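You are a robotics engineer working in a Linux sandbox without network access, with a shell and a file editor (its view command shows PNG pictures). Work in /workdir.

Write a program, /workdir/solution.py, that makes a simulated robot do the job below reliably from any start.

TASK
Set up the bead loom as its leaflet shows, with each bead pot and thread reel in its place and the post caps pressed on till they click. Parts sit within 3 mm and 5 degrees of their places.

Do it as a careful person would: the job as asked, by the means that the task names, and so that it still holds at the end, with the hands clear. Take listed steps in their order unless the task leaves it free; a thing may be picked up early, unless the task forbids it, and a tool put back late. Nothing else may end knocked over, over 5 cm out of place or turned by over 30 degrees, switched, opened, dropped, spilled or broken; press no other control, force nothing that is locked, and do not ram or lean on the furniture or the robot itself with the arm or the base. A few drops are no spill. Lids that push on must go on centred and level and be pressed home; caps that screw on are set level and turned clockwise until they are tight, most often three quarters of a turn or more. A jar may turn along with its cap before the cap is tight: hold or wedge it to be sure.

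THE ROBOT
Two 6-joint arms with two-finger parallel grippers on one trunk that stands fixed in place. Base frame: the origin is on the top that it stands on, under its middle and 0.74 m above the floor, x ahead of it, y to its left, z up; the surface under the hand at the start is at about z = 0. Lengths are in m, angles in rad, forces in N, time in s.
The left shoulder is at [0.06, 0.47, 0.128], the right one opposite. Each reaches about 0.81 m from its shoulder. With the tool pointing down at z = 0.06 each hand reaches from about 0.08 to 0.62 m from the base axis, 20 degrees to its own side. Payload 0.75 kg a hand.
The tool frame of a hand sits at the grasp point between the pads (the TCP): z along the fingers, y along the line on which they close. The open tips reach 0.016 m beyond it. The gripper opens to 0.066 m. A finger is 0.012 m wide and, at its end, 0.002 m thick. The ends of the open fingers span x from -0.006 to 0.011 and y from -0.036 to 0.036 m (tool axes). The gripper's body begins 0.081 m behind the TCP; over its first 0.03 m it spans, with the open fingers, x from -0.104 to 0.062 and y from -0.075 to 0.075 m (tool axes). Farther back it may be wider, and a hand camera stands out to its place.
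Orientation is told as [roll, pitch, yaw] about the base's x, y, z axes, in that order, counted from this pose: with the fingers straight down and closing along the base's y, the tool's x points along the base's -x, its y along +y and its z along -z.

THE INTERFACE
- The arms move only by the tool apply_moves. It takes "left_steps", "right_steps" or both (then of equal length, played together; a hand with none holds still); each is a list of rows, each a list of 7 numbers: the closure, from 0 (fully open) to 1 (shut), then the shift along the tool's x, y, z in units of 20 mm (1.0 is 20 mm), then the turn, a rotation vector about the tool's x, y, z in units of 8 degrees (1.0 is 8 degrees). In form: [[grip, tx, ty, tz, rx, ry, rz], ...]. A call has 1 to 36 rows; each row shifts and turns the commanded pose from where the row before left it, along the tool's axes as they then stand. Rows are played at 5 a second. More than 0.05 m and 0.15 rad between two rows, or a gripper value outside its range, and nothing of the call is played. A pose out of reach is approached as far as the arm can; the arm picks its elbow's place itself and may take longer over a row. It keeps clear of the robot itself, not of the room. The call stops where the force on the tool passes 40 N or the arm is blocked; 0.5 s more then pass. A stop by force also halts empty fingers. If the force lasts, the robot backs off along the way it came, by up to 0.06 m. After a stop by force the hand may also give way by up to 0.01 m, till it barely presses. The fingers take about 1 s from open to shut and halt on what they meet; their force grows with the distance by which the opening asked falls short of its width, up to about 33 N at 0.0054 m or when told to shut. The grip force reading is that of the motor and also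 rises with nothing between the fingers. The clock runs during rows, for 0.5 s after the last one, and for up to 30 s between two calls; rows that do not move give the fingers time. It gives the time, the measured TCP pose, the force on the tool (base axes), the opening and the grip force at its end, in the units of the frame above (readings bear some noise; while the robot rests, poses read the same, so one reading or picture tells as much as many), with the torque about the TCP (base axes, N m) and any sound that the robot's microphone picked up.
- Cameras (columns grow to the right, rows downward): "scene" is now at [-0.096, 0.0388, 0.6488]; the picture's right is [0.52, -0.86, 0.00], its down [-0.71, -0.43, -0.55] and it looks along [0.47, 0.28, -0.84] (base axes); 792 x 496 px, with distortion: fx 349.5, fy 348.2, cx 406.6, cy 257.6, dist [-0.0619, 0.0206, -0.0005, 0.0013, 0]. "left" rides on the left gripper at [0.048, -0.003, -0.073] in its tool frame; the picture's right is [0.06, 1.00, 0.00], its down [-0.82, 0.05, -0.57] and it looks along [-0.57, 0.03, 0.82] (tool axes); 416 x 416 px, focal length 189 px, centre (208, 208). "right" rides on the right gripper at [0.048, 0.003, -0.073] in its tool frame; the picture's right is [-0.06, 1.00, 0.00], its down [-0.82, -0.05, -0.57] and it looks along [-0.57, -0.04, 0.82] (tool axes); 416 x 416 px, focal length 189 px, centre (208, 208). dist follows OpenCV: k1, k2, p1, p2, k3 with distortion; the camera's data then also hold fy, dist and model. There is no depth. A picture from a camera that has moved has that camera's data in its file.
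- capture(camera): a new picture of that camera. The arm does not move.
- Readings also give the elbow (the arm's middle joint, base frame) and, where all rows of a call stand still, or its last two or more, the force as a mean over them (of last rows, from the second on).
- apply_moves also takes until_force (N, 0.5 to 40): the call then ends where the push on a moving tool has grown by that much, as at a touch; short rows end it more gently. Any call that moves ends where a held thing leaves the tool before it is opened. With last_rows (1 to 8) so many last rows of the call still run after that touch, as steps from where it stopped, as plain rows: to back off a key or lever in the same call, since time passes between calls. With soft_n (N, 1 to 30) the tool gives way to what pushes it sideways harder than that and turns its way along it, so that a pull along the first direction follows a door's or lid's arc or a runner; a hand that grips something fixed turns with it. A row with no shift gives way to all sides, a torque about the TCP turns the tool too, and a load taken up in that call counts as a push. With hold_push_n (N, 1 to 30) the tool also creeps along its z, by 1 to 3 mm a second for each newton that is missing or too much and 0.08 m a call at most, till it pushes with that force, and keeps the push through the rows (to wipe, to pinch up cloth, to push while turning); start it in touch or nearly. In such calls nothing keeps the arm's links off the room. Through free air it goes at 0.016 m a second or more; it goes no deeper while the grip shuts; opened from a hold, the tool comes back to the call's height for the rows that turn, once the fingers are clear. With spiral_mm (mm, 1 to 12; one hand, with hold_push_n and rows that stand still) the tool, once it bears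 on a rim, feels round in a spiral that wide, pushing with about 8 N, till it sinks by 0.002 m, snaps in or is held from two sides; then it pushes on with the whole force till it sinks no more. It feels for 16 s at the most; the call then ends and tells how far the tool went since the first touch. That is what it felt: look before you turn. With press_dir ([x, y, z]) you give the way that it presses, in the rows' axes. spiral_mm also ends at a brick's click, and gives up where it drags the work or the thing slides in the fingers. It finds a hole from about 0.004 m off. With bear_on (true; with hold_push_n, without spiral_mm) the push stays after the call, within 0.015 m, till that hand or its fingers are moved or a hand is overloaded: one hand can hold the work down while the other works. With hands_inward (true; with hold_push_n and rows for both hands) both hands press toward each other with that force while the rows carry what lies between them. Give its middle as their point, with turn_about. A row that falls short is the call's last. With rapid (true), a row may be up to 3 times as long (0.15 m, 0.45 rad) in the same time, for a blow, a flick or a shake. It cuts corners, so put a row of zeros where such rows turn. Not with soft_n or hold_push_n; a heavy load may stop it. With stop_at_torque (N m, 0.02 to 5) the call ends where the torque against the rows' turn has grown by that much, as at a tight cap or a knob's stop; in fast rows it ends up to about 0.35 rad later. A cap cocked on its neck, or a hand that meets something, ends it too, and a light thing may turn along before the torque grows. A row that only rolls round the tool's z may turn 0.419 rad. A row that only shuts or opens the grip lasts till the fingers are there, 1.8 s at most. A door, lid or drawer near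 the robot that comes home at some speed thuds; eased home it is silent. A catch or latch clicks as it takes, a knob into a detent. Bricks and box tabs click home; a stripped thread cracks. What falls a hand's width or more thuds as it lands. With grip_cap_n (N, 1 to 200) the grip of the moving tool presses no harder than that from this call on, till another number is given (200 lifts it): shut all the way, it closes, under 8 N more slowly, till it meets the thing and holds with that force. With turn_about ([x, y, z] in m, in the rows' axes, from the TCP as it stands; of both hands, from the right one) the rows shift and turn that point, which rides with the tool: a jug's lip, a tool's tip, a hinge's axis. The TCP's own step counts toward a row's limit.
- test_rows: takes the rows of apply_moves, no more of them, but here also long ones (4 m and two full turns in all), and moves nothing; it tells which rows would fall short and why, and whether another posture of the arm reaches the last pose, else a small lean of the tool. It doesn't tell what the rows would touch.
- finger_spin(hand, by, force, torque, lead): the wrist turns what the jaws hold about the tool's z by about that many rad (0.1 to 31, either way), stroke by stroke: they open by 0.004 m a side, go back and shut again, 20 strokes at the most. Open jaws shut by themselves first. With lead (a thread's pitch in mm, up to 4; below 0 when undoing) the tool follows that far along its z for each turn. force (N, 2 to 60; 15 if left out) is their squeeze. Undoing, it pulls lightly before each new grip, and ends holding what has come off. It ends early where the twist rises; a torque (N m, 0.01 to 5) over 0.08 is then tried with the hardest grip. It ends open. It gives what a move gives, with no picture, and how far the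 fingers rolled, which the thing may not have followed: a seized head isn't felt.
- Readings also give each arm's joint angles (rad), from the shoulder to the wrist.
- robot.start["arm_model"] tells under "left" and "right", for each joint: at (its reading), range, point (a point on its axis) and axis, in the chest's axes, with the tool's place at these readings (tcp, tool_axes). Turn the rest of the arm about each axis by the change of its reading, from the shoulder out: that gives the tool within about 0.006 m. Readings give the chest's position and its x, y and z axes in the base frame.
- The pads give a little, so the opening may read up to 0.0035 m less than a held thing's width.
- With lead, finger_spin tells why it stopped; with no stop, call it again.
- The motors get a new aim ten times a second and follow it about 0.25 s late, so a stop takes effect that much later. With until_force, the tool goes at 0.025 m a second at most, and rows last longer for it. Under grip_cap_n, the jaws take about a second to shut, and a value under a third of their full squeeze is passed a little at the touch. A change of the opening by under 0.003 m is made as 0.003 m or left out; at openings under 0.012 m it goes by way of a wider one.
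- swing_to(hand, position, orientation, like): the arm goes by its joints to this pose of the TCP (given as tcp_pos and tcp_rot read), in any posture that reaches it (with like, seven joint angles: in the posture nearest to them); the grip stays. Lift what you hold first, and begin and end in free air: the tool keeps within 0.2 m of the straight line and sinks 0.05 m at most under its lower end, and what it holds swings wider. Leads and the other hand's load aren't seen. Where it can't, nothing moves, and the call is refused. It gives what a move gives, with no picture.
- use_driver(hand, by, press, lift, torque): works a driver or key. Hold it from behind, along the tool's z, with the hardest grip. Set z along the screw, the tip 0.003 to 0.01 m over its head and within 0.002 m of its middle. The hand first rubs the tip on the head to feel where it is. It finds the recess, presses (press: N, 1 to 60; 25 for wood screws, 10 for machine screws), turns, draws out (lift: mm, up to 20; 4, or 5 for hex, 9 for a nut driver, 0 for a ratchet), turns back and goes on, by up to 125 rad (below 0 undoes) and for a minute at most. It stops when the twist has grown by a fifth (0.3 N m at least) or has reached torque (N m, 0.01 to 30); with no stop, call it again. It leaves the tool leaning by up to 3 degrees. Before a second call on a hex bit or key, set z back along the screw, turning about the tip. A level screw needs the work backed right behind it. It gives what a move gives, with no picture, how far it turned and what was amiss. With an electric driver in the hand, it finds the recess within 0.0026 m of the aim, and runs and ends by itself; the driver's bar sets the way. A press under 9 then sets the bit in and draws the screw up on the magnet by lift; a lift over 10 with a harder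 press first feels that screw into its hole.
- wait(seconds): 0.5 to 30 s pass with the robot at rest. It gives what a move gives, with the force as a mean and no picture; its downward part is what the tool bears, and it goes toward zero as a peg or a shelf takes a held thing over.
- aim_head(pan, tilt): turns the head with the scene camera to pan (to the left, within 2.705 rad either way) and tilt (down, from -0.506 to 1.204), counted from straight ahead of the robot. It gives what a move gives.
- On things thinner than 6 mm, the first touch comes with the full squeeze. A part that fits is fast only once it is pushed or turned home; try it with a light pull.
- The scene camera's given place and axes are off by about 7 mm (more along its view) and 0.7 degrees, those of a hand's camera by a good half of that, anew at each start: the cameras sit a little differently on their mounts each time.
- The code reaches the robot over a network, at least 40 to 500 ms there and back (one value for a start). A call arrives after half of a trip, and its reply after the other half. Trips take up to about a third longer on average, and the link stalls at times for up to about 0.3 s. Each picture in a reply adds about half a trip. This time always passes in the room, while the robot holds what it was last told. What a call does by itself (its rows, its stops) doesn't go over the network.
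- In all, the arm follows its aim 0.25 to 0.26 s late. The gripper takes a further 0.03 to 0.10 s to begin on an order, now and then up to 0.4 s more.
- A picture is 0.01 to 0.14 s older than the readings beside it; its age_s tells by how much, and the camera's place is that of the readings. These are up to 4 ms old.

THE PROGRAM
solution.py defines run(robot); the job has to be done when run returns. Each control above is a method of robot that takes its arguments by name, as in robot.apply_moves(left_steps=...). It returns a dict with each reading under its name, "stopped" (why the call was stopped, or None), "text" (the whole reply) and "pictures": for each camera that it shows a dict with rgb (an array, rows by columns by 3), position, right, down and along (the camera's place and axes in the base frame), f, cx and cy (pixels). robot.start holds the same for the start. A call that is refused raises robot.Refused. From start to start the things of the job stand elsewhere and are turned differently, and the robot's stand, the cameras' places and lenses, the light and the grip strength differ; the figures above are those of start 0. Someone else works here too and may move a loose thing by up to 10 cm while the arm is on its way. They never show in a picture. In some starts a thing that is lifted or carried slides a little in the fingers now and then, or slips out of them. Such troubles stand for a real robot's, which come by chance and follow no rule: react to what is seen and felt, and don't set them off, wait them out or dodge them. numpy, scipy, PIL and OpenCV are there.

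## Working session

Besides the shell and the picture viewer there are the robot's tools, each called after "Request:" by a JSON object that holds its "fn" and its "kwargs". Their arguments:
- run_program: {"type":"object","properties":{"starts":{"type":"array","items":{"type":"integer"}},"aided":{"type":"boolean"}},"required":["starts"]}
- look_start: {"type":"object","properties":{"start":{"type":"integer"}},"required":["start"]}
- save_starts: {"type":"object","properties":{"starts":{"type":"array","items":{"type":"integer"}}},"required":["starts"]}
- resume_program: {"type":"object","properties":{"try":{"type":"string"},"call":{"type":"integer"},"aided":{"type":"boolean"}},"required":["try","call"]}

Start 0 reads:
clock: 0.0
left_tcp_pos: [0.2874, 0.3039, 0.3178]
left_tcp_rot: [0.003, 0.007, -0.002]
left_contact_force: [0.1, 0.0, 0.9]
left_torque: [-0.02, -0.01, 0.0]
left_width: 0.066
left_grip_force: 0.0
left_joint angles: [0.63, -0.211, 0.0, 1.499, 0.003, 1.862, 0.628]
left_elbow: [0.056, 0.473, 0.434]
right_tcp_pos: [0.3963, -0.4699, 0.2047]
right_tcp_rot: [0.002, 0.009, 0.002]
right_contact_force: [-0.2, -0.6, -0.9]
right_torque: [0.01, -0.02, -0.03]
right_width: 0.066
right_grip_force: 0.2
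right_joint angles: [0.0, -0.068, 0.0, 1.728, 0.002, 1.491, -0.003]
right_elbow: [0.099, -0.47, 0.431]
chest position: [-0.0001, 0.0001, 0.128]
chest axes: [[1.0, 0.0, 0.0], [0.0, 1.0, 0.0], [0.0, 0.0, 1.0]]
head pan, tilt: [0.545, 0.99]
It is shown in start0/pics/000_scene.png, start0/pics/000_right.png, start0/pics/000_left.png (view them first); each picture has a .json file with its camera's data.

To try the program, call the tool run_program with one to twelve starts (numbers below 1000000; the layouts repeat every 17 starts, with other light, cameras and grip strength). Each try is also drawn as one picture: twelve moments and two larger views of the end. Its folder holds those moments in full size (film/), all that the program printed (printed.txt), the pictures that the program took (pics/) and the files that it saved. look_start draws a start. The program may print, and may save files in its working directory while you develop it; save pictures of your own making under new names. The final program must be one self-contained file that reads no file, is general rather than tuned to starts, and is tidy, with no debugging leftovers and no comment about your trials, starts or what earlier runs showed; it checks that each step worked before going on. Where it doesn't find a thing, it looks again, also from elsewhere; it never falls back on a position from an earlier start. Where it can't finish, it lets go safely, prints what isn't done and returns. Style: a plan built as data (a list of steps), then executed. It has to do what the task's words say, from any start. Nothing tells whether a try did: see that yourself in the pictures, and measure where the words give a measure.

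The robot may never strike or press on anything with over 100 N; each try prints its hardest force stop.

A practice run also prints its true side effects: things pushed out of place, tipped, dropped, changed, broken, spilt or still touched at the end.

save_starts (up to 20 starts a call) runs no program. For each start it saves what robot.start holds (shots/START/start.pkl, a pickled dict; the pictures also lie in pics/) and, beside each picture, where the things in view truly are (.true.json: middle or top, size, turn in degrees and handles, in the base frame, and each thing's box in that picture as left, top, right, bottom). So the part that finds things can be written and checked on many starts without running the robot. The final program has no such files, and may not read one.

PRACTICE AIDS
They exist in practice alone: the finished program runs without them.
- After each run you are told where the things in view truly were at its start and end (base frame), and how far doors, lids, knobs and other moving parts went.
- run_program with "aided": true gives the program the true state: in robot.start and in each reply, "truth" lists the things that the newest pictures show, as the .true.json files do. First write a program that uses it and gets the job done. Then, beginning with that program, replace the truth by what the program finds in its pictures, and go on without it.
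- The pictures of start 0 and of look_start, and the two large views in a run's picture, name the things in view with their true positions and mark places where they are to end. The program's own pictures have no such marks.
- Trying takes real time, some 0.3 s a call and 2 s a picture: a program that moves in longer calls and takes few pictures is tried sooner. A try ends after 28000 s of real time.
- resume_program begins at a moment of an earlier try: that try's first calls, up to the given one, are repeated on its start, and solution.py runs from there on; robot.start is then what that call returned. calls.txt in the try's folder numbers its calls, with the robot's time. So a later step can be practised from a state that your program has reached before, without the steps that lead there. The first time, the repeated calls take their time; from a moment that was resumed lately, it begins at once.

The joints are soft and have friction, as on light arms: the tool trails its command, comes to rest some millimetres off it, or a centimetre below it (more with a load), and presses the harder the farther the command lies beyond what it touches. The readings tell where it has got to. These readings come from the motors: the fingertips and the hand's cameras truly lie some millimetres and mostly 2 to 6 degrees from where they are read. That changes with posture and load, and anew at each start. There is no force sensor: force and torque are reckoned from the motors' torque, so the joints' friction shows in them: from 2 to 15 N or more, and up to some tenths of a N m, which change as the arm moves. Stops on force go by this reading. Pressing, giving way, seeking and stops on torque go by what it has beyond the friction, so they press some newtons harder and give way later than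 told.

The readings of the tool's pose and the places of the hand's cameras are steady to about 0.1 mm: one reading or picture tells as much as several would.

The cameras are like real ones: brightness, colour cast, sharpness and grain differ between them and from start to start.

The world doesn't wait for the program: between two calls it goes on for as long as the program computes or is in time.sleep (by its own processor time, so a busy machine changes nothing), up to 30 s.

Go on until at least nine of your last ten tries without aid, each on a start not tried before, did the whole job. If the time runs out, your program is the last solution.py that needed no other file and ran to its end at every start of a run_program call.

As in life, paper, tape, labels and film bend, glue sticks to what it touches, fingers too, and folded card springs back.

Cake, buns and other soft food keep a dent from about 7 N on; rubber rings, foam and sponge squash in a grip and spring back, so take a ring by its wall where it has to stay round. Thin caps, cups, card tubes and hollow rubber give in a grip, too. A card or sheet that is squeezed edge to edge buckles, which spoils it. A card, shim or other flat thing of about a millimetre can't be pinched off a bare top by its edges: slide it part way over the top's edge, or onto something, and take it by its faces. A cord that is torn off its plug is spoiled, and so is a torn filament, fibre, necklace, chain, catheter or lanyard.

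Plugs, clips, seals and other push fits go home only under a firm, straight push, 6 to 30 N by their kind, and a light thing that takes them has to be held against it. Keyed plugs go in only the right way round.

```bash
cd /workdir; ls -laR . | head -50; nproc; free -g; python3 -c "import cv2, scipy, numpy; print(cv2.__version__, scipy.__version__, numpy.__version__)"; cat start0/pics/*.json
```

```text
.:
total 16
drwxr-xr-x  4 agent agent 4096 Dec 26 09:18 .
drwxr-xr-x 22 root  root  4096 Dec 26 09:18 ..
drwxr-xr-x  2 agent agent 4096 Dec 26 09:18 pics
drwxr-xr-x  3 agent agent 4096 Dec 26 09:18 start0

./pics:
total 8
drwxr-xr-x 2 agent agent 4096 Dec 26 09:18 .
drwxr-xr-x 4 agent agent 4096 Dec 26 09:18 ..

./start0:
total 12
drwxr-xr-x 3 agent agent 4096 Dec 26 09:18 .
drwxr-xr-x 4 agent agent 4096 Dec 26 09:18 ..
drwxr-xr-x 2 agent agent 4096 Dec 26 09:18 pics

./start0/pics:
total 1120
drwxr-xr-x 2 agent agent   4096 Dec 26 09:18 .
drwxr-xr-x 3 agent agent   4096 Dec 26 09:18 ..
-rw-r--r-- 1 agent agent    196 Jan  1  1970 000_left.json
-rw-r--r-- 1 agent agent 263750 Jan  1  1970 000_left.png
-rw-r--r-- 1 agent agent    197 Jan  1  1970 000_right.json
-rw-r--r-- 1 agent agent 274870 Jan  1  1970 000_right.png
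-rw-r--r-- 1 agent agent    276 Jan  1  1970 000_scene.json
-rw-r--r-- 1 agent agent 579586 Jan  1  1970 000_scene.png
2
               total        used        free      shared  buff/cache   available
Mem:               3           0           3           0           0           3
Swap:              0           0           0
4.12.0 1.16.1 2.3.5
{"position": [0.2404, 0.301, 0.3907], "right": [-0.0582, 0.9983, 0.0039], "down": [0.8218, 0.0456, 0.568], "along": [0.5668, 0.0363, -0.8231], "f": 189.1, "cx": 208.0, "cy": 208.0, "age_s": 0.041}{"position": [0.3489, -0.4677, 0.279], "right": [0.0584, 0.9983, 0.0016], "down": [0.8229, -0.049, 0.566], "along": [0.5652, -0.0317, -0.8244], "f": 189.1, "cx": 208.0, "cy": 208.0, "age_s": 0.033}{"position": [-0.096, 0.0388, 0.6488], "right": [0.5182, -0.8552, 0.0], "down": [-0.7146, -0.433, -0.5495], "along": [0.4699, 0.2847, -0.8355], "f": 349.5, "cx": 406.6, "cy": 257.6, "fy": 348.2, "dist": [-0.0619, 0.0206, -0.0005, 0.0013, 0], "model": "radial", "age_s": 0.053}
```

View /workdir/start0/pics/000_scene.png

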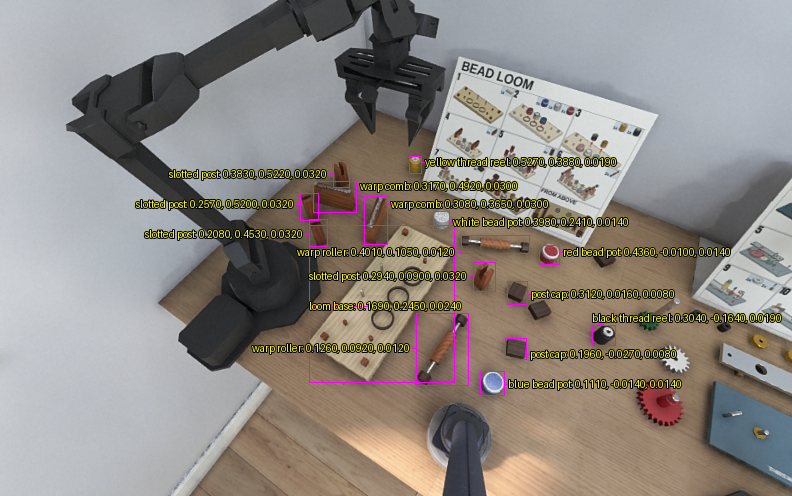

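View /workdir/start0/pics/000_left.png

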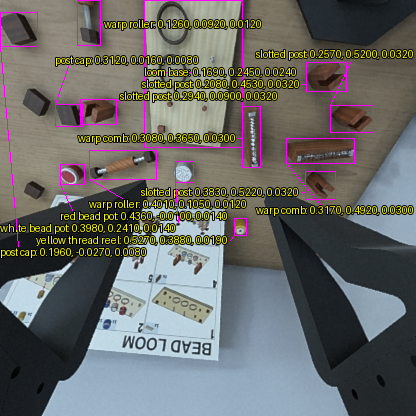

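View /workdir/start0/pics/000_right.png

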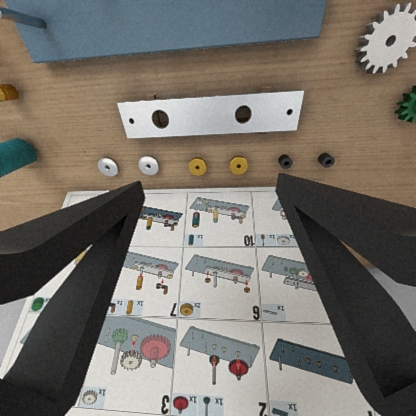

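Request:
{"fn": "save_starts", "kwargs": {"starts": [0,1,2,3,4,5,6,7,8,9,10,11,12,13,14,15,16]}}

```text
shots/0: start.pkl, pics/000_scene.true.json, pics/000_right.true.json, pics/000_left.true.json
shots/1: start.pkl, pics/000_scene.true.json, pics/000_right.true.json, pics/000_left.true.json
shots/2: start.pkl, pics/000_scene.true.json, pics/000_right.true.json, pics/000_left.true.json
shots/3: start.pkl, pics/000_scene.true.json, pics/000_right.true.json, pics/000_left.true.json
shots/4: start.pkl, pics/000_scene.true.json, pics/000_right.true.json, pics/000_left.true.json
shots/5: start.pkl, pics/000_scene.true.json, pics/000_right.true.json, pics/000_left.true.json
shots/6: start.pkl, pics/000_scene.true.json, pics/000_right.true.json, pics/000_left.true.json
shots/7: start.pkl, pics/000_scene.true.json, pics/000_right.true.json, pics/000_left.true.json
shots/8: start.pkl, pics/000_scene.true.json, pics/000_right.true.json, pics/000_left.true.json
shots/9: start.pkl, pics/000_scene.true.json, pics/000_right.true.json, pics/000_left.true.json
shots/10: start.pkl, pics/000_scene.true.json, pics/000_right.true.json, pics/000_left.true.json
shots/11: start.pkl, pics/000_scene.true.json, pics/000_right.true.json, pics/000_left.true.json
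shots/12: start.pkl, pics/000_scene.true.json, pics/000_right.true.json, pics/000_left.true.json
shots/13: start.pkl, pics/000_scene.true.json, pics/000_right.true.json, pics/000_left.true.json
shots/14: start.pkl, pics/000_scene.true.json, pics/000_right.true.json, pics/000_left.true.json
shots/15: start.pkl, pics/000_scene.true.json, pics/000_right.true.json, pics/000_left.true.json
shots/16: start.pkl, pics/000_scene.true.json, pics/000_right.true.json, pics/000_left.true.json
```

```bash
cd /workdir; ls -la shots/0 shots/0/pics; cat shots/0/pics/000_scene.true.json; echo; python3 -c "
import pickle
s=pickle.load(open('shots/0/start.pkl','rb'))
for k,v in s.items():
    if k=='pictures':
        for c,p in v.items(): print(c,{a:(b if a!='rgb' else b.shape) for a,b in p.items()})
    else: print(k,':',v)
"
```

```text
shots/0:
total 2184
drwxr-xr-x  3 agent agent    4096 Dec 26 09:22 .
drwxr-xr-x 19 agent agent    4096 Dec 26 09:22 ..
drwxr-xr-x  2 agent agent    4096 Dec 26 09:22 pics
-rw-r--r--  1 agent agent 2221642 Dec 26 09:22 start.pkl

shots/0/pics:
total 1128
drwxr-xr-x 2 agent agent   4096 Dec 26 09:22 .
drwxr-xr-x 3 agent agent   4096 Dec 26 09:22 ..
-rw-r--r-- 1 agent agent    196 Jan  1  1970 000_left.json
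-rw-r--r-- 1 agent agent 249997 Jan  1  1970 000_left.png
-rw-r--r-- 1 agent agent   2684 Jan  1  1970 000_left.true.json
-rw-r--r-- 1 agent agent    197 Jan  1  1970 000_right.json
-rw-r--r-- 1 agent agent 291575 Jan  1  1970 000_right.png
-rw-r--r-- 1 agent agent   2298 Jan  1  1970 000_right.true.json
-rw-r--r-- 1 agent agent    276 Jan  1  1970 000_scene.json
-rw-r--r-- 1 agent agent 570056 Jan  1  1970 000_scene.png
-rw-r--r-- 1 agent agent   2762 Jan  1  1970 000_scene.true.json
{"time_s": 0.0, "things": [{"name": "loom base", "centre": [0.169, 0.245, 0.024], "size": [0.335, 0.135, 0.047], "yaw": 0.0, "tilt": 0, "foot_top_z": [0.0, 0.047], "box": [309, 225, 454, 382]}, {"name": "slotted post", "centre": [0.383, 0.522, 0.032], "size": [0.026, 0.022, 0.064], "yaw": -20.0, "tilt": 0, "foot_top_z": [0.0, 0.064], "box": [333, 161, 349, 187]}, {"name": "slotted post", "centre": [0.257, 0.52, 0.032], "size": [0.026, 0.022, 0.064], "yaw": 60.0, "tilt": 0, "foot_top_z": [0.0, 0.064], "box": [300, 193, 318, 220]}, {"name": "slotted post", "centre": [0.294, 0.09, 0.032], "size": [0.026, 0.022, 0.064], "yaw": 66.0, "tilt": 0, "foot_top_z": [0.0, 0.064], "box": [473, 262, 495, 291]}, {"name": "slotted post", "centre": [0.208, 0.453, 0.032], "size": [0.026, 0.022, 0.064], "yaw": -132.0, "tilt": 0, "foot_top_z": [0.0, 0.064], "box": [309, 219, 327, 246]}, {"name": "warp roller", "centre": [0.126, 0.092, 0.012], "size": [0.023, 0.15, 0.023], "yaw": -93.0, "tilt": 0, "foot_top_z": [0.0, 0.023], "box": [416, 313, 468, 385]}, {"name": "warp comb", "centre": [0.308, 0.365, 0.03], "size": [0.022, 0.096, 0.06], "yaw": -73.0, "tilt": 0, "foot_top_z": [0.0, 0.06], "box": [364, 196, 387, 244]}, {"name": "warp roller", "centre": [0.401, 0.105, 0.012], "size": [0.023, 0.15, 0.023], "yaw": -157.0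, "tilt": 0, "foot_top_z": [0.0, 0.023], "box": [461, 235, 529, 253]}, {"name": "warp comb", "centre": [0.317, 0.492, 0.03], "size": [0.022, 0.096, 0.06], "yaw": -167.0, "tilt": 0, "foot_top_z": [0.0, 0.06], "box": [313, 181, 356, 212]}, {"name": "red bead pot", "centre": [0.436, -0.01, 0.014], "size": [0.036, 0.036, 0.028], "yaw": -68.0, "tilt": 0, "foot_top_z": [0.0, 0.028], "box": [539, 245, 559, 264]}, {"name": "white bead pot", "centre": [0.398, 0.241, 0.014], "size": [0.036, 0.036, 0.028], "yaw": -177.0, "tilt": 0, "foot_top_z": [0.0, 0.028], "box": [433, 211, 449, 229]}, {"name": "blue bead pot", "centre": [0.111, -0.014, 0.014], "size": [0.036, 0.036, 0.028], "yaw": 67.0, "tilt": 0, "foot_top_z": [0.0, 0.028], "box": [480, 371, 504, 395]}, {"name": "black thread reel", "centre": [0.304, -0.164, 0.019], "size": [0.029, 0.029, 0.038], "yaw": 146.0, "tilt": 0, "foot_top_z": [0.0, 0.038], "box": [592, 325, 615, 345]}, {"name": "yellow thread reel", "centre": [0.527, 0.388, 0.019], "size": [0.029, 0.029, 0.038], "yaw": -54.0, "tilt": 0, "foot_top_z": [0.0, 0.038], "box": [409, 156, 421, 173]}, {"name": "post cap", "centre": [0.312, 0.016, 0.008], "size": [0.034, 0.03, 0.016], "yaw": 2.0, "tilt": 0, "foot_top_z": [0.0, 0.016], "box": [507, 281, 527, 304]}, {"name": "post cap", "centre": [0.196, -0.027, 0.008], "size": [0.034, 0.03, 0.016], "yaw": -73.0, "tilt": 0, "foot_top_z": [0.0, 0.016], "box": [505, 338, 526, 359]}]}
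stopped : None
text : clock: 0.0
left_tcp_pos: [0.2874, 0.3039, 0.3178]
left_tcp_rot: [0.003, 0.007, -0.002]
left_contact_force: [0.1, 0.0, 0.9]
left_torque: [-0.02, -0.01, 0.0]
left_width: 0.066
left_grip_force: 0.0
left_joint angles: [0.63, -0.211, 0.0, 1.499, 0.003, 1.862, 0.628]
left_elbow: [0.056, 0.473, 0.434]
right_tcp_pos: [0.3963, -0.4699, 0.2047]
right_tcp_rot: [0.002, 0.009, 0.002]
right_contact_force: [-0.2, -0.6, -0.9]
right_torque: [0.01, -0.02, -0.03]
right_width: 0.066
right_grip_force: 0.2
right_joint angles: [0.0, -0.068, 0.0, 1.728, 0.002, 1.491, -0.003]
right_elbow: [0.099, -0.47, 0.431]
chest position: [-0.0001, 0.0001, 0.128]
chest axes: [[1.0, 0.0, 0.0], [0.0, 1.0, 0.0], [0.0, 0.0, 1.0]]
head pan, tilt: [0.545, 0.99]
clock : 0.0
left_tcp_pos : [0.2874, 0.3039, 0.3178]
left_tcp_rot : [0.003, 0.007, -0.002]
left_contact_force : [0.1, 0.0, 0.9]
left_torque : [-0.02, -0.01, 0.0]
left_width : 0.066
left_grip_force : 0.0
left_joint angles : [0.63, -0.211, 0.0, 1.499, 0.003, 1.862, 0.628]
left_elbow : [0.056, 0.473, 0.434]
right_tcp_pos : [0.3963, -0.4699, 0.2047]
right_tcp_rot : [0.002, 0.009, 0.002]
right_contact_force : [-0.2, -0.6, -0.9]
right_torque : [0.01, -0.02, -0.03]
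right_width : 0.066
right_grip_force : 0.2
right_joint angles : [0.0, -0.068, 0.0, 1.728, 0.002, 1.491, -0.003]
right_elbow : [0.099, -0.47, 0.431]
chest position : [-0.0001, 0.0001, 0.128]
chest axes : [[1.0, 0.0, 0.0], [0.0, 1.0, 0.0], [0.0, 0.0, 1.0]]
head pan, tilt : [0.545, 0.99]
scene {'position': array([-0.096 ,  0.0388,  0.6488]), 'right': array([ 0.5182, -0.8552,  0.    ]), 'down': array([-0.7146, -0.433 , -0.5495]), 'along': array([ 0.4699,  0.2847, -0.8355]), 'f': 349.5, 'cx': 406.6, 'cy': 257.6, 'fy': 348.2, 'dist': array([-0.0619,  0.0206, -0.0005,  0.0013,  0.    ]), 'model': 'radial', 'age_s': 0.053, 'rgb': (496, 792, 3)}
right {'position': array([ 0.3489, -0.4677,  0.279 ]), 'right': array([0.0584, 0.9983, 0.0016]), 'down': array([ 0.8229, -0.049 ,  0.566 ]), 'along': array([ 0.5652, -0.0317, -0.8244]), 'f': 189.1, 'cx': 208.0, 'cy': 208.0, 'age_s': 0.033, 'rgb': (416, 416, 3)}
left {'position': array([0.2404, 0.301 , 0.3907]), 'right': array([-0.0582,  0.9983,  0.0039]), 'down': array([0.8218, 0.0456, 0.568 ]), 'along': array([ 0.5668,  0.0363, -0.8231]), 'f': 189.1, 'cx': 208.0, 'cy': 208.0, 'age_s': 0.041, 'rgb': (416, 416, 3)}
arm_model : {'left': {'at': [0.62971, -0.21188, 0.0, 1.49994, 0.00279, 1.86174, 0.62814], 'range': [[-3.05433, 3.05433], [-1.81514, 1.22173], [0.0, 0.0], [0.03491, 3.10669], [-3.05433, 3.05433], [-1.8326, 2.19911], [-3.05433, 3.05433]], 'point': [[0.06, 0.47, -0.048], [0.06, 0.47, 0.0], [0.06, 0.47, 0.0], [0.056, 0.4729, 0.3058], [0.2113, 0.3598, 0.3617], [0.2889, 0.3032, 0.3896], [0.288, 0.3035, 0.2848]], 'axis': [[0.0, 0.0, -1.0], [0.5889, 0.8082, 0.0], [0.0, 0.0, 0.0], [0.5889, 0.8082, 0.0], [-0.7761, 0.5655, -0.2791], [0.5895, 0.8078, -0.0027], [0.0082, -0.0027, 1.0]], 'slides': [False, False, False, False, False, False, False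], 'tcp': [0.2873, 0.3038, 0.1898], 'tool_axes': [[-1.0, 0.0015, 0.0074], [0.0016, 1.0, 0.0027], [-0.0074, 0.0027, -1.0]]}, 'right': {'at': [-0.00035, -0.06737, 0.0, 1.7284, 0.00105, 1.49069, -0.00279], 'range': [[-3.05433, 3.05433], [-1.81514, 1.22173], [0.0, 0.0], [0.03491, 3.10669], [-3.05433, 3.05433], [-1.8326, 2.19911], [-3.05433, 3.05433]], 'point': [[0.06, -0.47, -0.048], [0.06, -0.47, 0.0], [0.06, -0.47, 0.0], [0.0992, -0.47, 0.3034], [0.2984, -0.4701, 0.2854], [0.398, -0.4701, 0.2764], [0.3969, -0.47, 0.1716]], 'axis': [[0.0, 0.0, 1.0], [0.0003, 1.0, 0.0], [0.0, 0.0, 0.0], [0.0003, 1.0, 0.0], [0.9959, -0.0003, -0.09], [0.0004, 1.0, 0.0011], [-0.01, 0.0011, -1.0]], 'slides': [False, False, False, False, False, False, False], 'tcp': [0.3961, -0.4699, 0.0766], 'tool_axes': [[-1.0, -0.0015, 0.0092], [-0.0015, 1.0, 0.0011], [-0.0092, 0.0011, -1.0]]}}
```

```bash
cd /workdir; mkdir -p tmp; python3 -c "
import cv2
im=cv2.imread('shots/0/pics/000_scene.png')
cv2.imwrite('tmp/a.png',cv2.resize(im,None,fx=2,fy=2,interpolation=cv2.INTER_CUBIC))
cv2.imwrite('tmp/b.png',cv2.resize(im[40:260,410:680],None,fx=5,fy=5,interpolation=cv2.INTER_CUBIC))
cv2.imwrite('tmp/c.png',cv2.resize(im[150:400,290:630],None,fx=4,fy=4,interpolation=cv2.INTER_CUBIC))
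"
```

```text
(no output)
```

View /workdir/tmp/b.png

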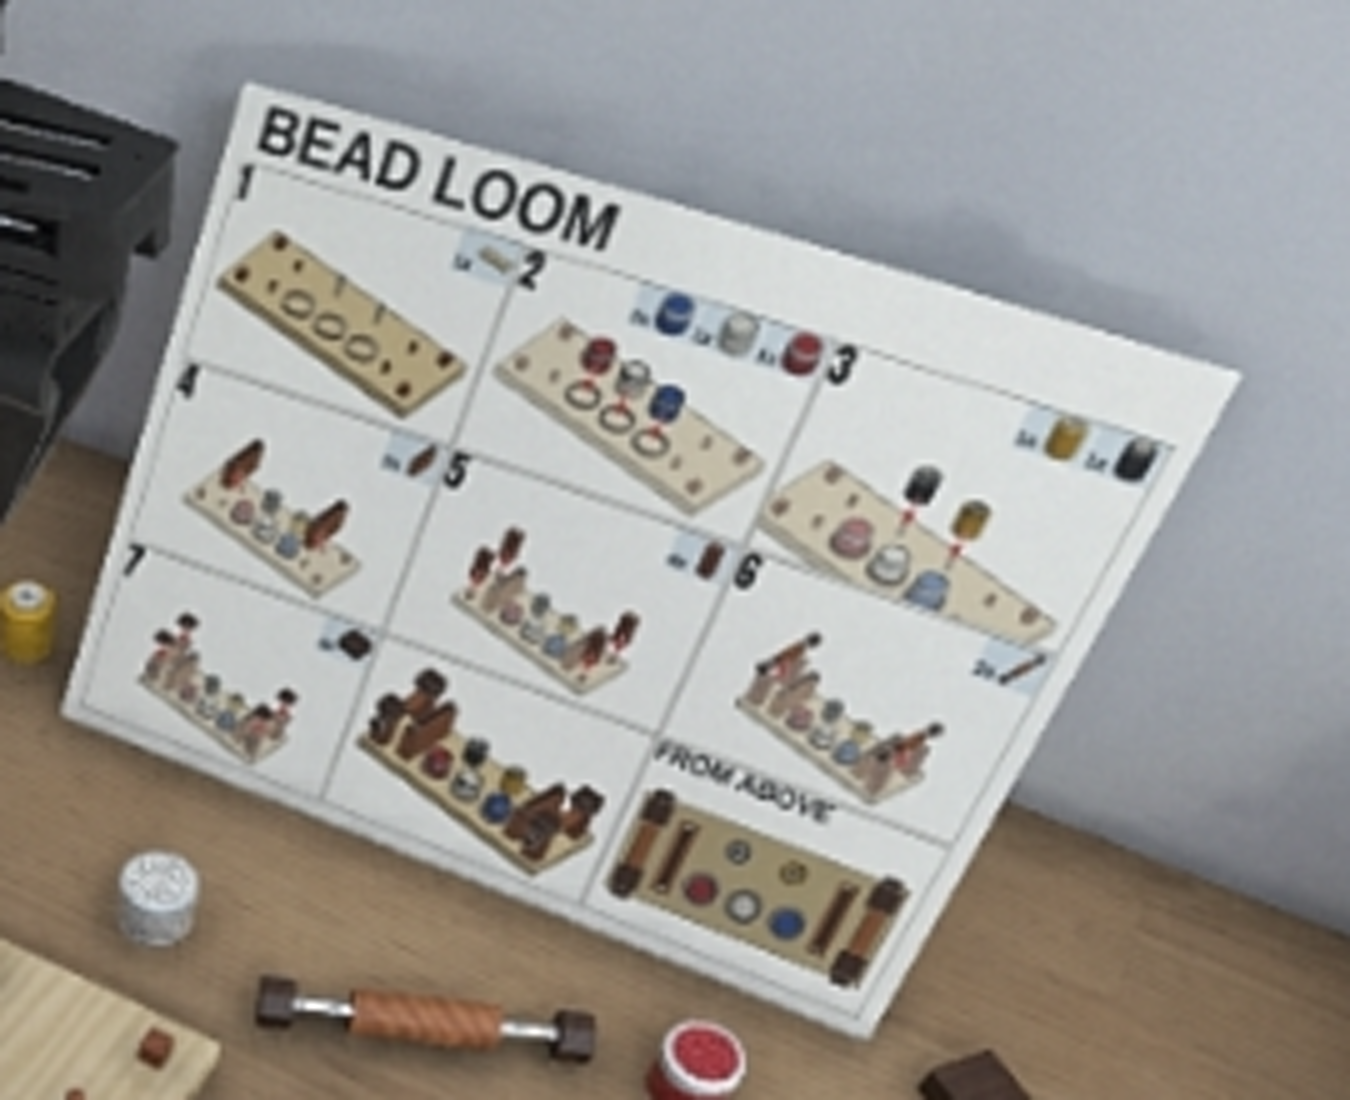

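View /workdir/tmp/c.png

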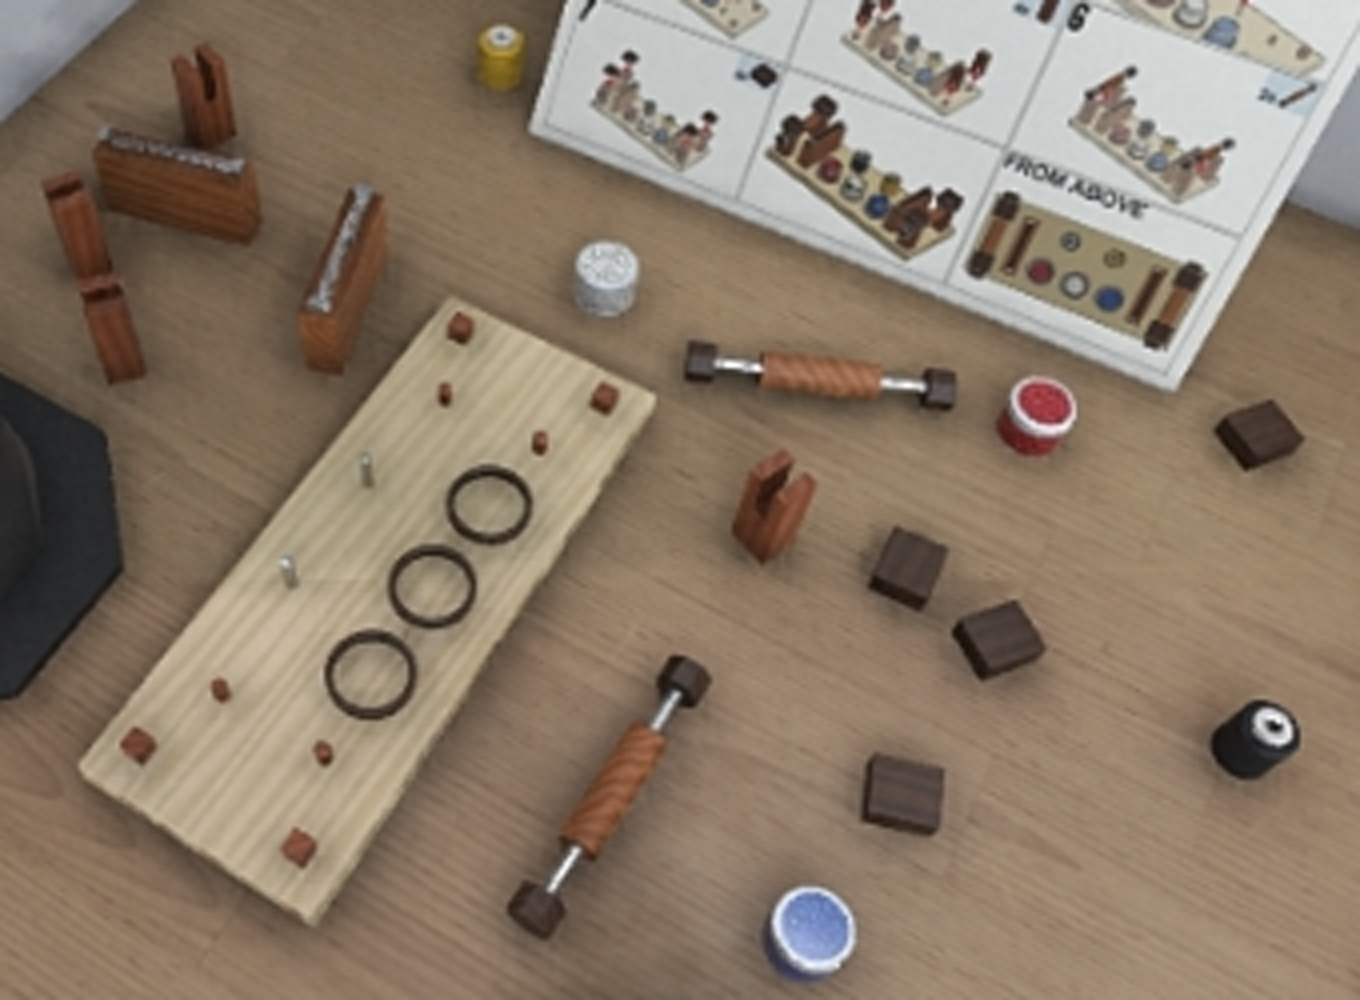

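```bash
cd /workdir; python3 -c "
import cv2, numpy as np
for k,rng in enumerate([range(1,5),range(5,9),range(9,13),range(13,17)]):
    ims=[cv2.imread(f'shots/{i}/pics/000_scene.png') for i in rng]
    print([i.shape for i in ims])
    ims=[cv2.resize(i,(792,496)) for i in ims]
    for i,n in zip(ims,rng): cv2.putText(i,str(n),(10,30),0,1,(0,0,255),2)
    cv2.imwrite(f'tmp/m{k}.png',np.vstack([np.hstack(ims[:2]),np.hstack(ims[2:])]))
"
python3 -c "
import json,pickle
for i in range(17):
    s=pickle.load(open(f'shots/{i}/start.pkl','rb'))
    T={}
    for c in ['scene','left','right']:
        for t in json.load(open(f'shots/{i}/pics/000_{c}.true.json'))['things']:
            T[(t['name'],tuple(t['centre']))]=t
    b=[t for t in T.values() if t['name']=='loom base']
    print(i,[(t['centre'],t['size'],t['yaw']) for t in b], s['left_tcp_pos'],s['right_tcp_pos'],s['head pan, tilt'],s['chest position'], s['pictures']['scene']['position'])
    from collections import Counter
    print('    ',dict(Counter(t['name'] for t in T.values() if any(w in t['name'] for w in ['post','warp','bead','reel']))))
"
```

```text
[(496, 792, 3), (496, 792, 3), (496, 792, 3), (496, 792, 3)]
[(496, 792, 3), (496, 792, 3), (496, 792, 3), (496, 792, 3)]
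[(496, 792, 3), (496, 792, 3), (496, 792, 3), (496, 792, 3)]
[(496, 792, 3), (496, 792, 3), (496, 792, 3), (496, 792, 3)]
0 [([0.169, 0.245, 0.024], [0.335, 0.135, 0.047], 0.0)] [0.2874, 0.3039, 0.3178] [0.3963, -0.4699, 0.2047] [0.545, 0.99] [-0.0001, 0.0001, 0.128] [-0.096   0.0388  0.6488]
     {'slotted post': 4, 'warp roller': 2, 'warp comb': 2, 'red bead pot': 1, 'white bead pot': 1, 'blue bead pot': 1, 'black thread reel': 1, 'yellow thread reel': 1, 'post cap': 2}
1 [([0.283, 0.154, 0.024], [0.335, 0.135, 0.047], -87.0)] [0.2798, 0.2177, 0.296] [0.3969, -0.47, 0.2908] [0.264, 0.977] [0.0, -0.0001, 0.128] [-0.087   0.0197  0.6496]
     {'slotted post': 4, 'warp roller': 2, 'warp comb': 2, 'red bead pot': 1, 'white bead pot': 1, 'blue bead pot': 1, 'black thread reel': 1, 'yellow thread reel': 1, 'post cap': 2}
2 [([0.264, 0.112, 0.024], [0.335, 0.135, 0.047], -83.0)] [0.2932, 0.1986, 0.2968] [0.3968, -0.4702, 0.2937] [0.052, 0.965] [-0.0, 0.0003, 0.1281] [-0.0837  0.004   0.6505]
     {'slotted post': 4, 'warp roller': 2, 'warp comb': 2, 'red bead pot': 1, 'white bead pot': 1, 'blue bead pot': 1, 'black thread reel': 1, 'yellow thread reel': 1, 'post cap': 2}
3 [([0.263, 0.211, 0.024], [0.335, 0.135, 0.047], -92.0)] [0.3075, 0.3959, 0.3088] [0.3962, -0.4702, 0.2044] [0.288, 1.087] [-0.0001, 0.0001, 0.128] [-0.0951  0.0192  0.6416]
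     {'slotted post': 4, 'warp roller': 2, 'warp comb': 2, 'red bead pot': 1, 'white bead pot': 1, 'blue bead pot': 1, 'black thread reel': 1, 'yellow thread reel': 1, 'post cap': 2}
4 [([0.258, 0.096, 0.024], [0.335, 0.135, 0.047], -87.0)] [0.2799, 0.2177, 0.3269] [0.3528, -0.0323, 0.2149] [0.222, 1.122] [-0.0, -0.0, 0.128] [-0.0965  0.0143  0.6394]
     {'slotted post': 4, 'warp roller': 2, 'warp comb': 2, 'red bead pot': 1, 'white bead pot': 1, 'blue bead pot': 1, 'black thread reel': 1, 'yellow thread reel': 1, 'post cap': 2}
5 [([0.27, 0.081, 0.024], [0.335, 0.135, 0.047], -83.0)] [0.3029, 0.3383, 0.3273] [0.2893, -0.0158, 0.2156] [0.113, 1.038] [-0.0001, -0.0, 0.128] [-0.0891  0.0081  0.6451]
     {'slotted post': 4, 'warp roller': 2, 'warp comb': 2, 'red bead pot': 1, 'white bead pot': 1, 'blue bead pot': 1, 'black thread reel': 1, 'yellow thread reel': 1, 'post cap': 2}
6 [([0.174, 0.065, 0.024], [0.335, 0.135, 0.047], 97.0)] [0.2703, 0.2296, 0.3299] [0.3447, -0.0816, 0.2157] [0.288, 1.131] [-0.0, -0.0001, 0.1281] [-0.0982  0.0182  0.6388]
     {'slotted post': 4, 'warp roller': 2, 'warp comb': 2, 'red bead pot': 1, 'white bead pot': 1, 'blue bead pot': 1, 'black thread reel': 1, 'yellow thread reel': 1, 'post cap': 2}
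7 [([0.27, 0.08, 0.024], [0.335, 0.135, 0.047], -90.0)] [0.3384, 0.3172, 0.2945] [0.2895, 0.0092, 0.2139] [-0.049, 1.094] [-0.0001, -0.0002, 0.1279] [-0.0929 -0.0033  0.6412]
     {'slotted post': 4, 'warp roller': 2, 'warp comb': 2, 'red bead pot': 1, 'white bead pot': 1, 'blue bead pot': 1, 'black thread reel': 1, 'yellow thread reel': 1, 'post cap': 2}
8 [([0.26, 0.123, 0.024], [0.335, 0.135, 0.047], -91.0)] [0.2833, 0.3872, 0.306] [0.3958, -0.4704, 0.2047] [0.314, 1.073] [0.0, 0.0001, 0.1279] [-0.0946  0.0212  0.6426]
     {'slotted post': 4, 'warp roller': 2, 'warp comb': 2, 'red bead pot': 1, 'white bead pot': 1, 'blue bead pot': 1, 'black thread reel': 1, 'yellow thread reel': 1, 'post cap': 2}
9 [([0.286, 0.142, 0.024], [0.335, 0.135, 0.047], -92.0)] [0.3064, 0.4239, 0.2414] [0.3959, -0.4711, 0.2047] [0.225, 1.03] [-0.0, 0.0001, 0.1279] [-0.0898  0.0161  0.6458]
     {'slotted post': 4, 'warp roller': 2, 'warp comb': 2, 'red bead pot': 1, 'white bead pot': 1, 'blue bead pot': 1, 'black thread reel': 1, 'yellow thread reel': 1, 'post cap': 2}
10 [([0.267, 0.113, 0.024], [0.335, 0.135, 0.047], -90.0)] [0.2989, 0.3323, 0.2639] [0.3955, -0.4693, 0.2047] [0.349, 1.094] [0.0002, 0.0, 0.1278] [-0.0969  0.0229  0.6412]
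     {'slotted post': 4, 'warp roller': 2, 'warp comb': 2, 'red bead pot': 1, 'white bead pot': 1, 'blue bead pot': 1, 'black thread reel': 1, 'yellow thread reel': 1, 'post cap': 2}
11 [([0.278, 0.084, 0.024], [0.335, 0.135, 0.047], -86.0)] [0.2866, 0.3056, 0.3267] [0.396, -0.4697, 0.2045] [0.154, 1.143] [0.0001, -0.0, 0.128] [-0.0974  0.0097  0.638 ]
     {'slotted post': 4, 'warp roller': 2, 'warp comb': 2, 'red bead pot': 1, 'white bead pot': 1, 'blue bead pot': 1, 'black thread reel': 1, 'yellow thread reel': 1, 'post cap': 2}
12 [([0.27, 0.13, 0.024], [0.335, 0.135, 0.047], -90.0)] [0.3392, 0.4687, 0.2632] [0.396, -0.4697, 0.2047] [0.284, 0.972] [-0.0001, -0.0001, 0.1279] [-0.0871  0.0213  0.6499]
     {'slotted post': 4, 'warp roller': 2, 'warp comb': 2, 'red bead pot': 1, 'white bead pot': 1, 'blue bead pot': 1, 'black thread reel': 1, 'yellow thread reel': 1, 'post cap': 2}
13 [([0.279, 0.159, 0.024], [0.335, 0.135, 0.047], -92.0)] [0.2861, 0.3891, 0.2753] [0.3958, -0.4698, 0.2048] [0.571, 1.15] [-0.0002, 0.0, 0.128] [-0.107   0.0339  0.6377]
     {'slotted post': 4, 'warp roller': 2, 'warp comb': 2, 'red bead pot': 1, 'white bead pot': 1, 'blue bead pot': 1, 'black thread reel': 1, 'yellow thread reel': 1, 'post cap': 2}
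14 [([0.29, 0.151, 0.024], [0.335, 0.135, 0.047], -90.0)] [0.2947, 0.2972, 0.32] [0.2898, -0.0142, 0.215] [0.501, 1.07] [-0.0, 0.0001, 0.1279] [-0.0994  0.0332  0.643 ]
     {'slotted post': 4, 'warp roller': 2, 'warp comb': 2, 'red bead pot': 1, 'white bead pot': 1, 'blue bead pot': 1, 'black thread reel': 1, 'yellow thread reel': 1, 'post cap': 2}
15 [([0.27, 0.13, 0.024], [0.335, 0.135, 0.047], -90.0)] [0.3196, 0.3984, 0.2551] [0.3953, -0.4705, 0.2046] [0.246, 1.087] [0.0001, -0.0002, 0.128] [-0.0943  0.0165  0.6417]
     {'slotted post': 4, 'warp roller': 2, 'warp comb': 2, 'red bead pot': 1, 'white bead pot': 1, 'blue bead pot': 1, 'black thread reel': 1, 'yellow thread reel': 1, 'post cap': 2}
16 [([0.272, 0.103, 0.024], [0.335, 0.135, 0.047], -87.0)] [0.2743, 0.2245, 0.3121] [0.29, -0.0012, 0.2146] [0.049, 0.991] [0.0001, 0.0001, 0.1282] [-0.0855  0.0037  0.6486]
     {'slotted post': 4, 'warp roller': 2, 'warp comb': 2, 'red bead pot': 1, 'white bead pot': 1, 'blue bead pot': 1, 'black thread reel': 1, 'yellow thread reel': 1, 'post cap': 2}
```

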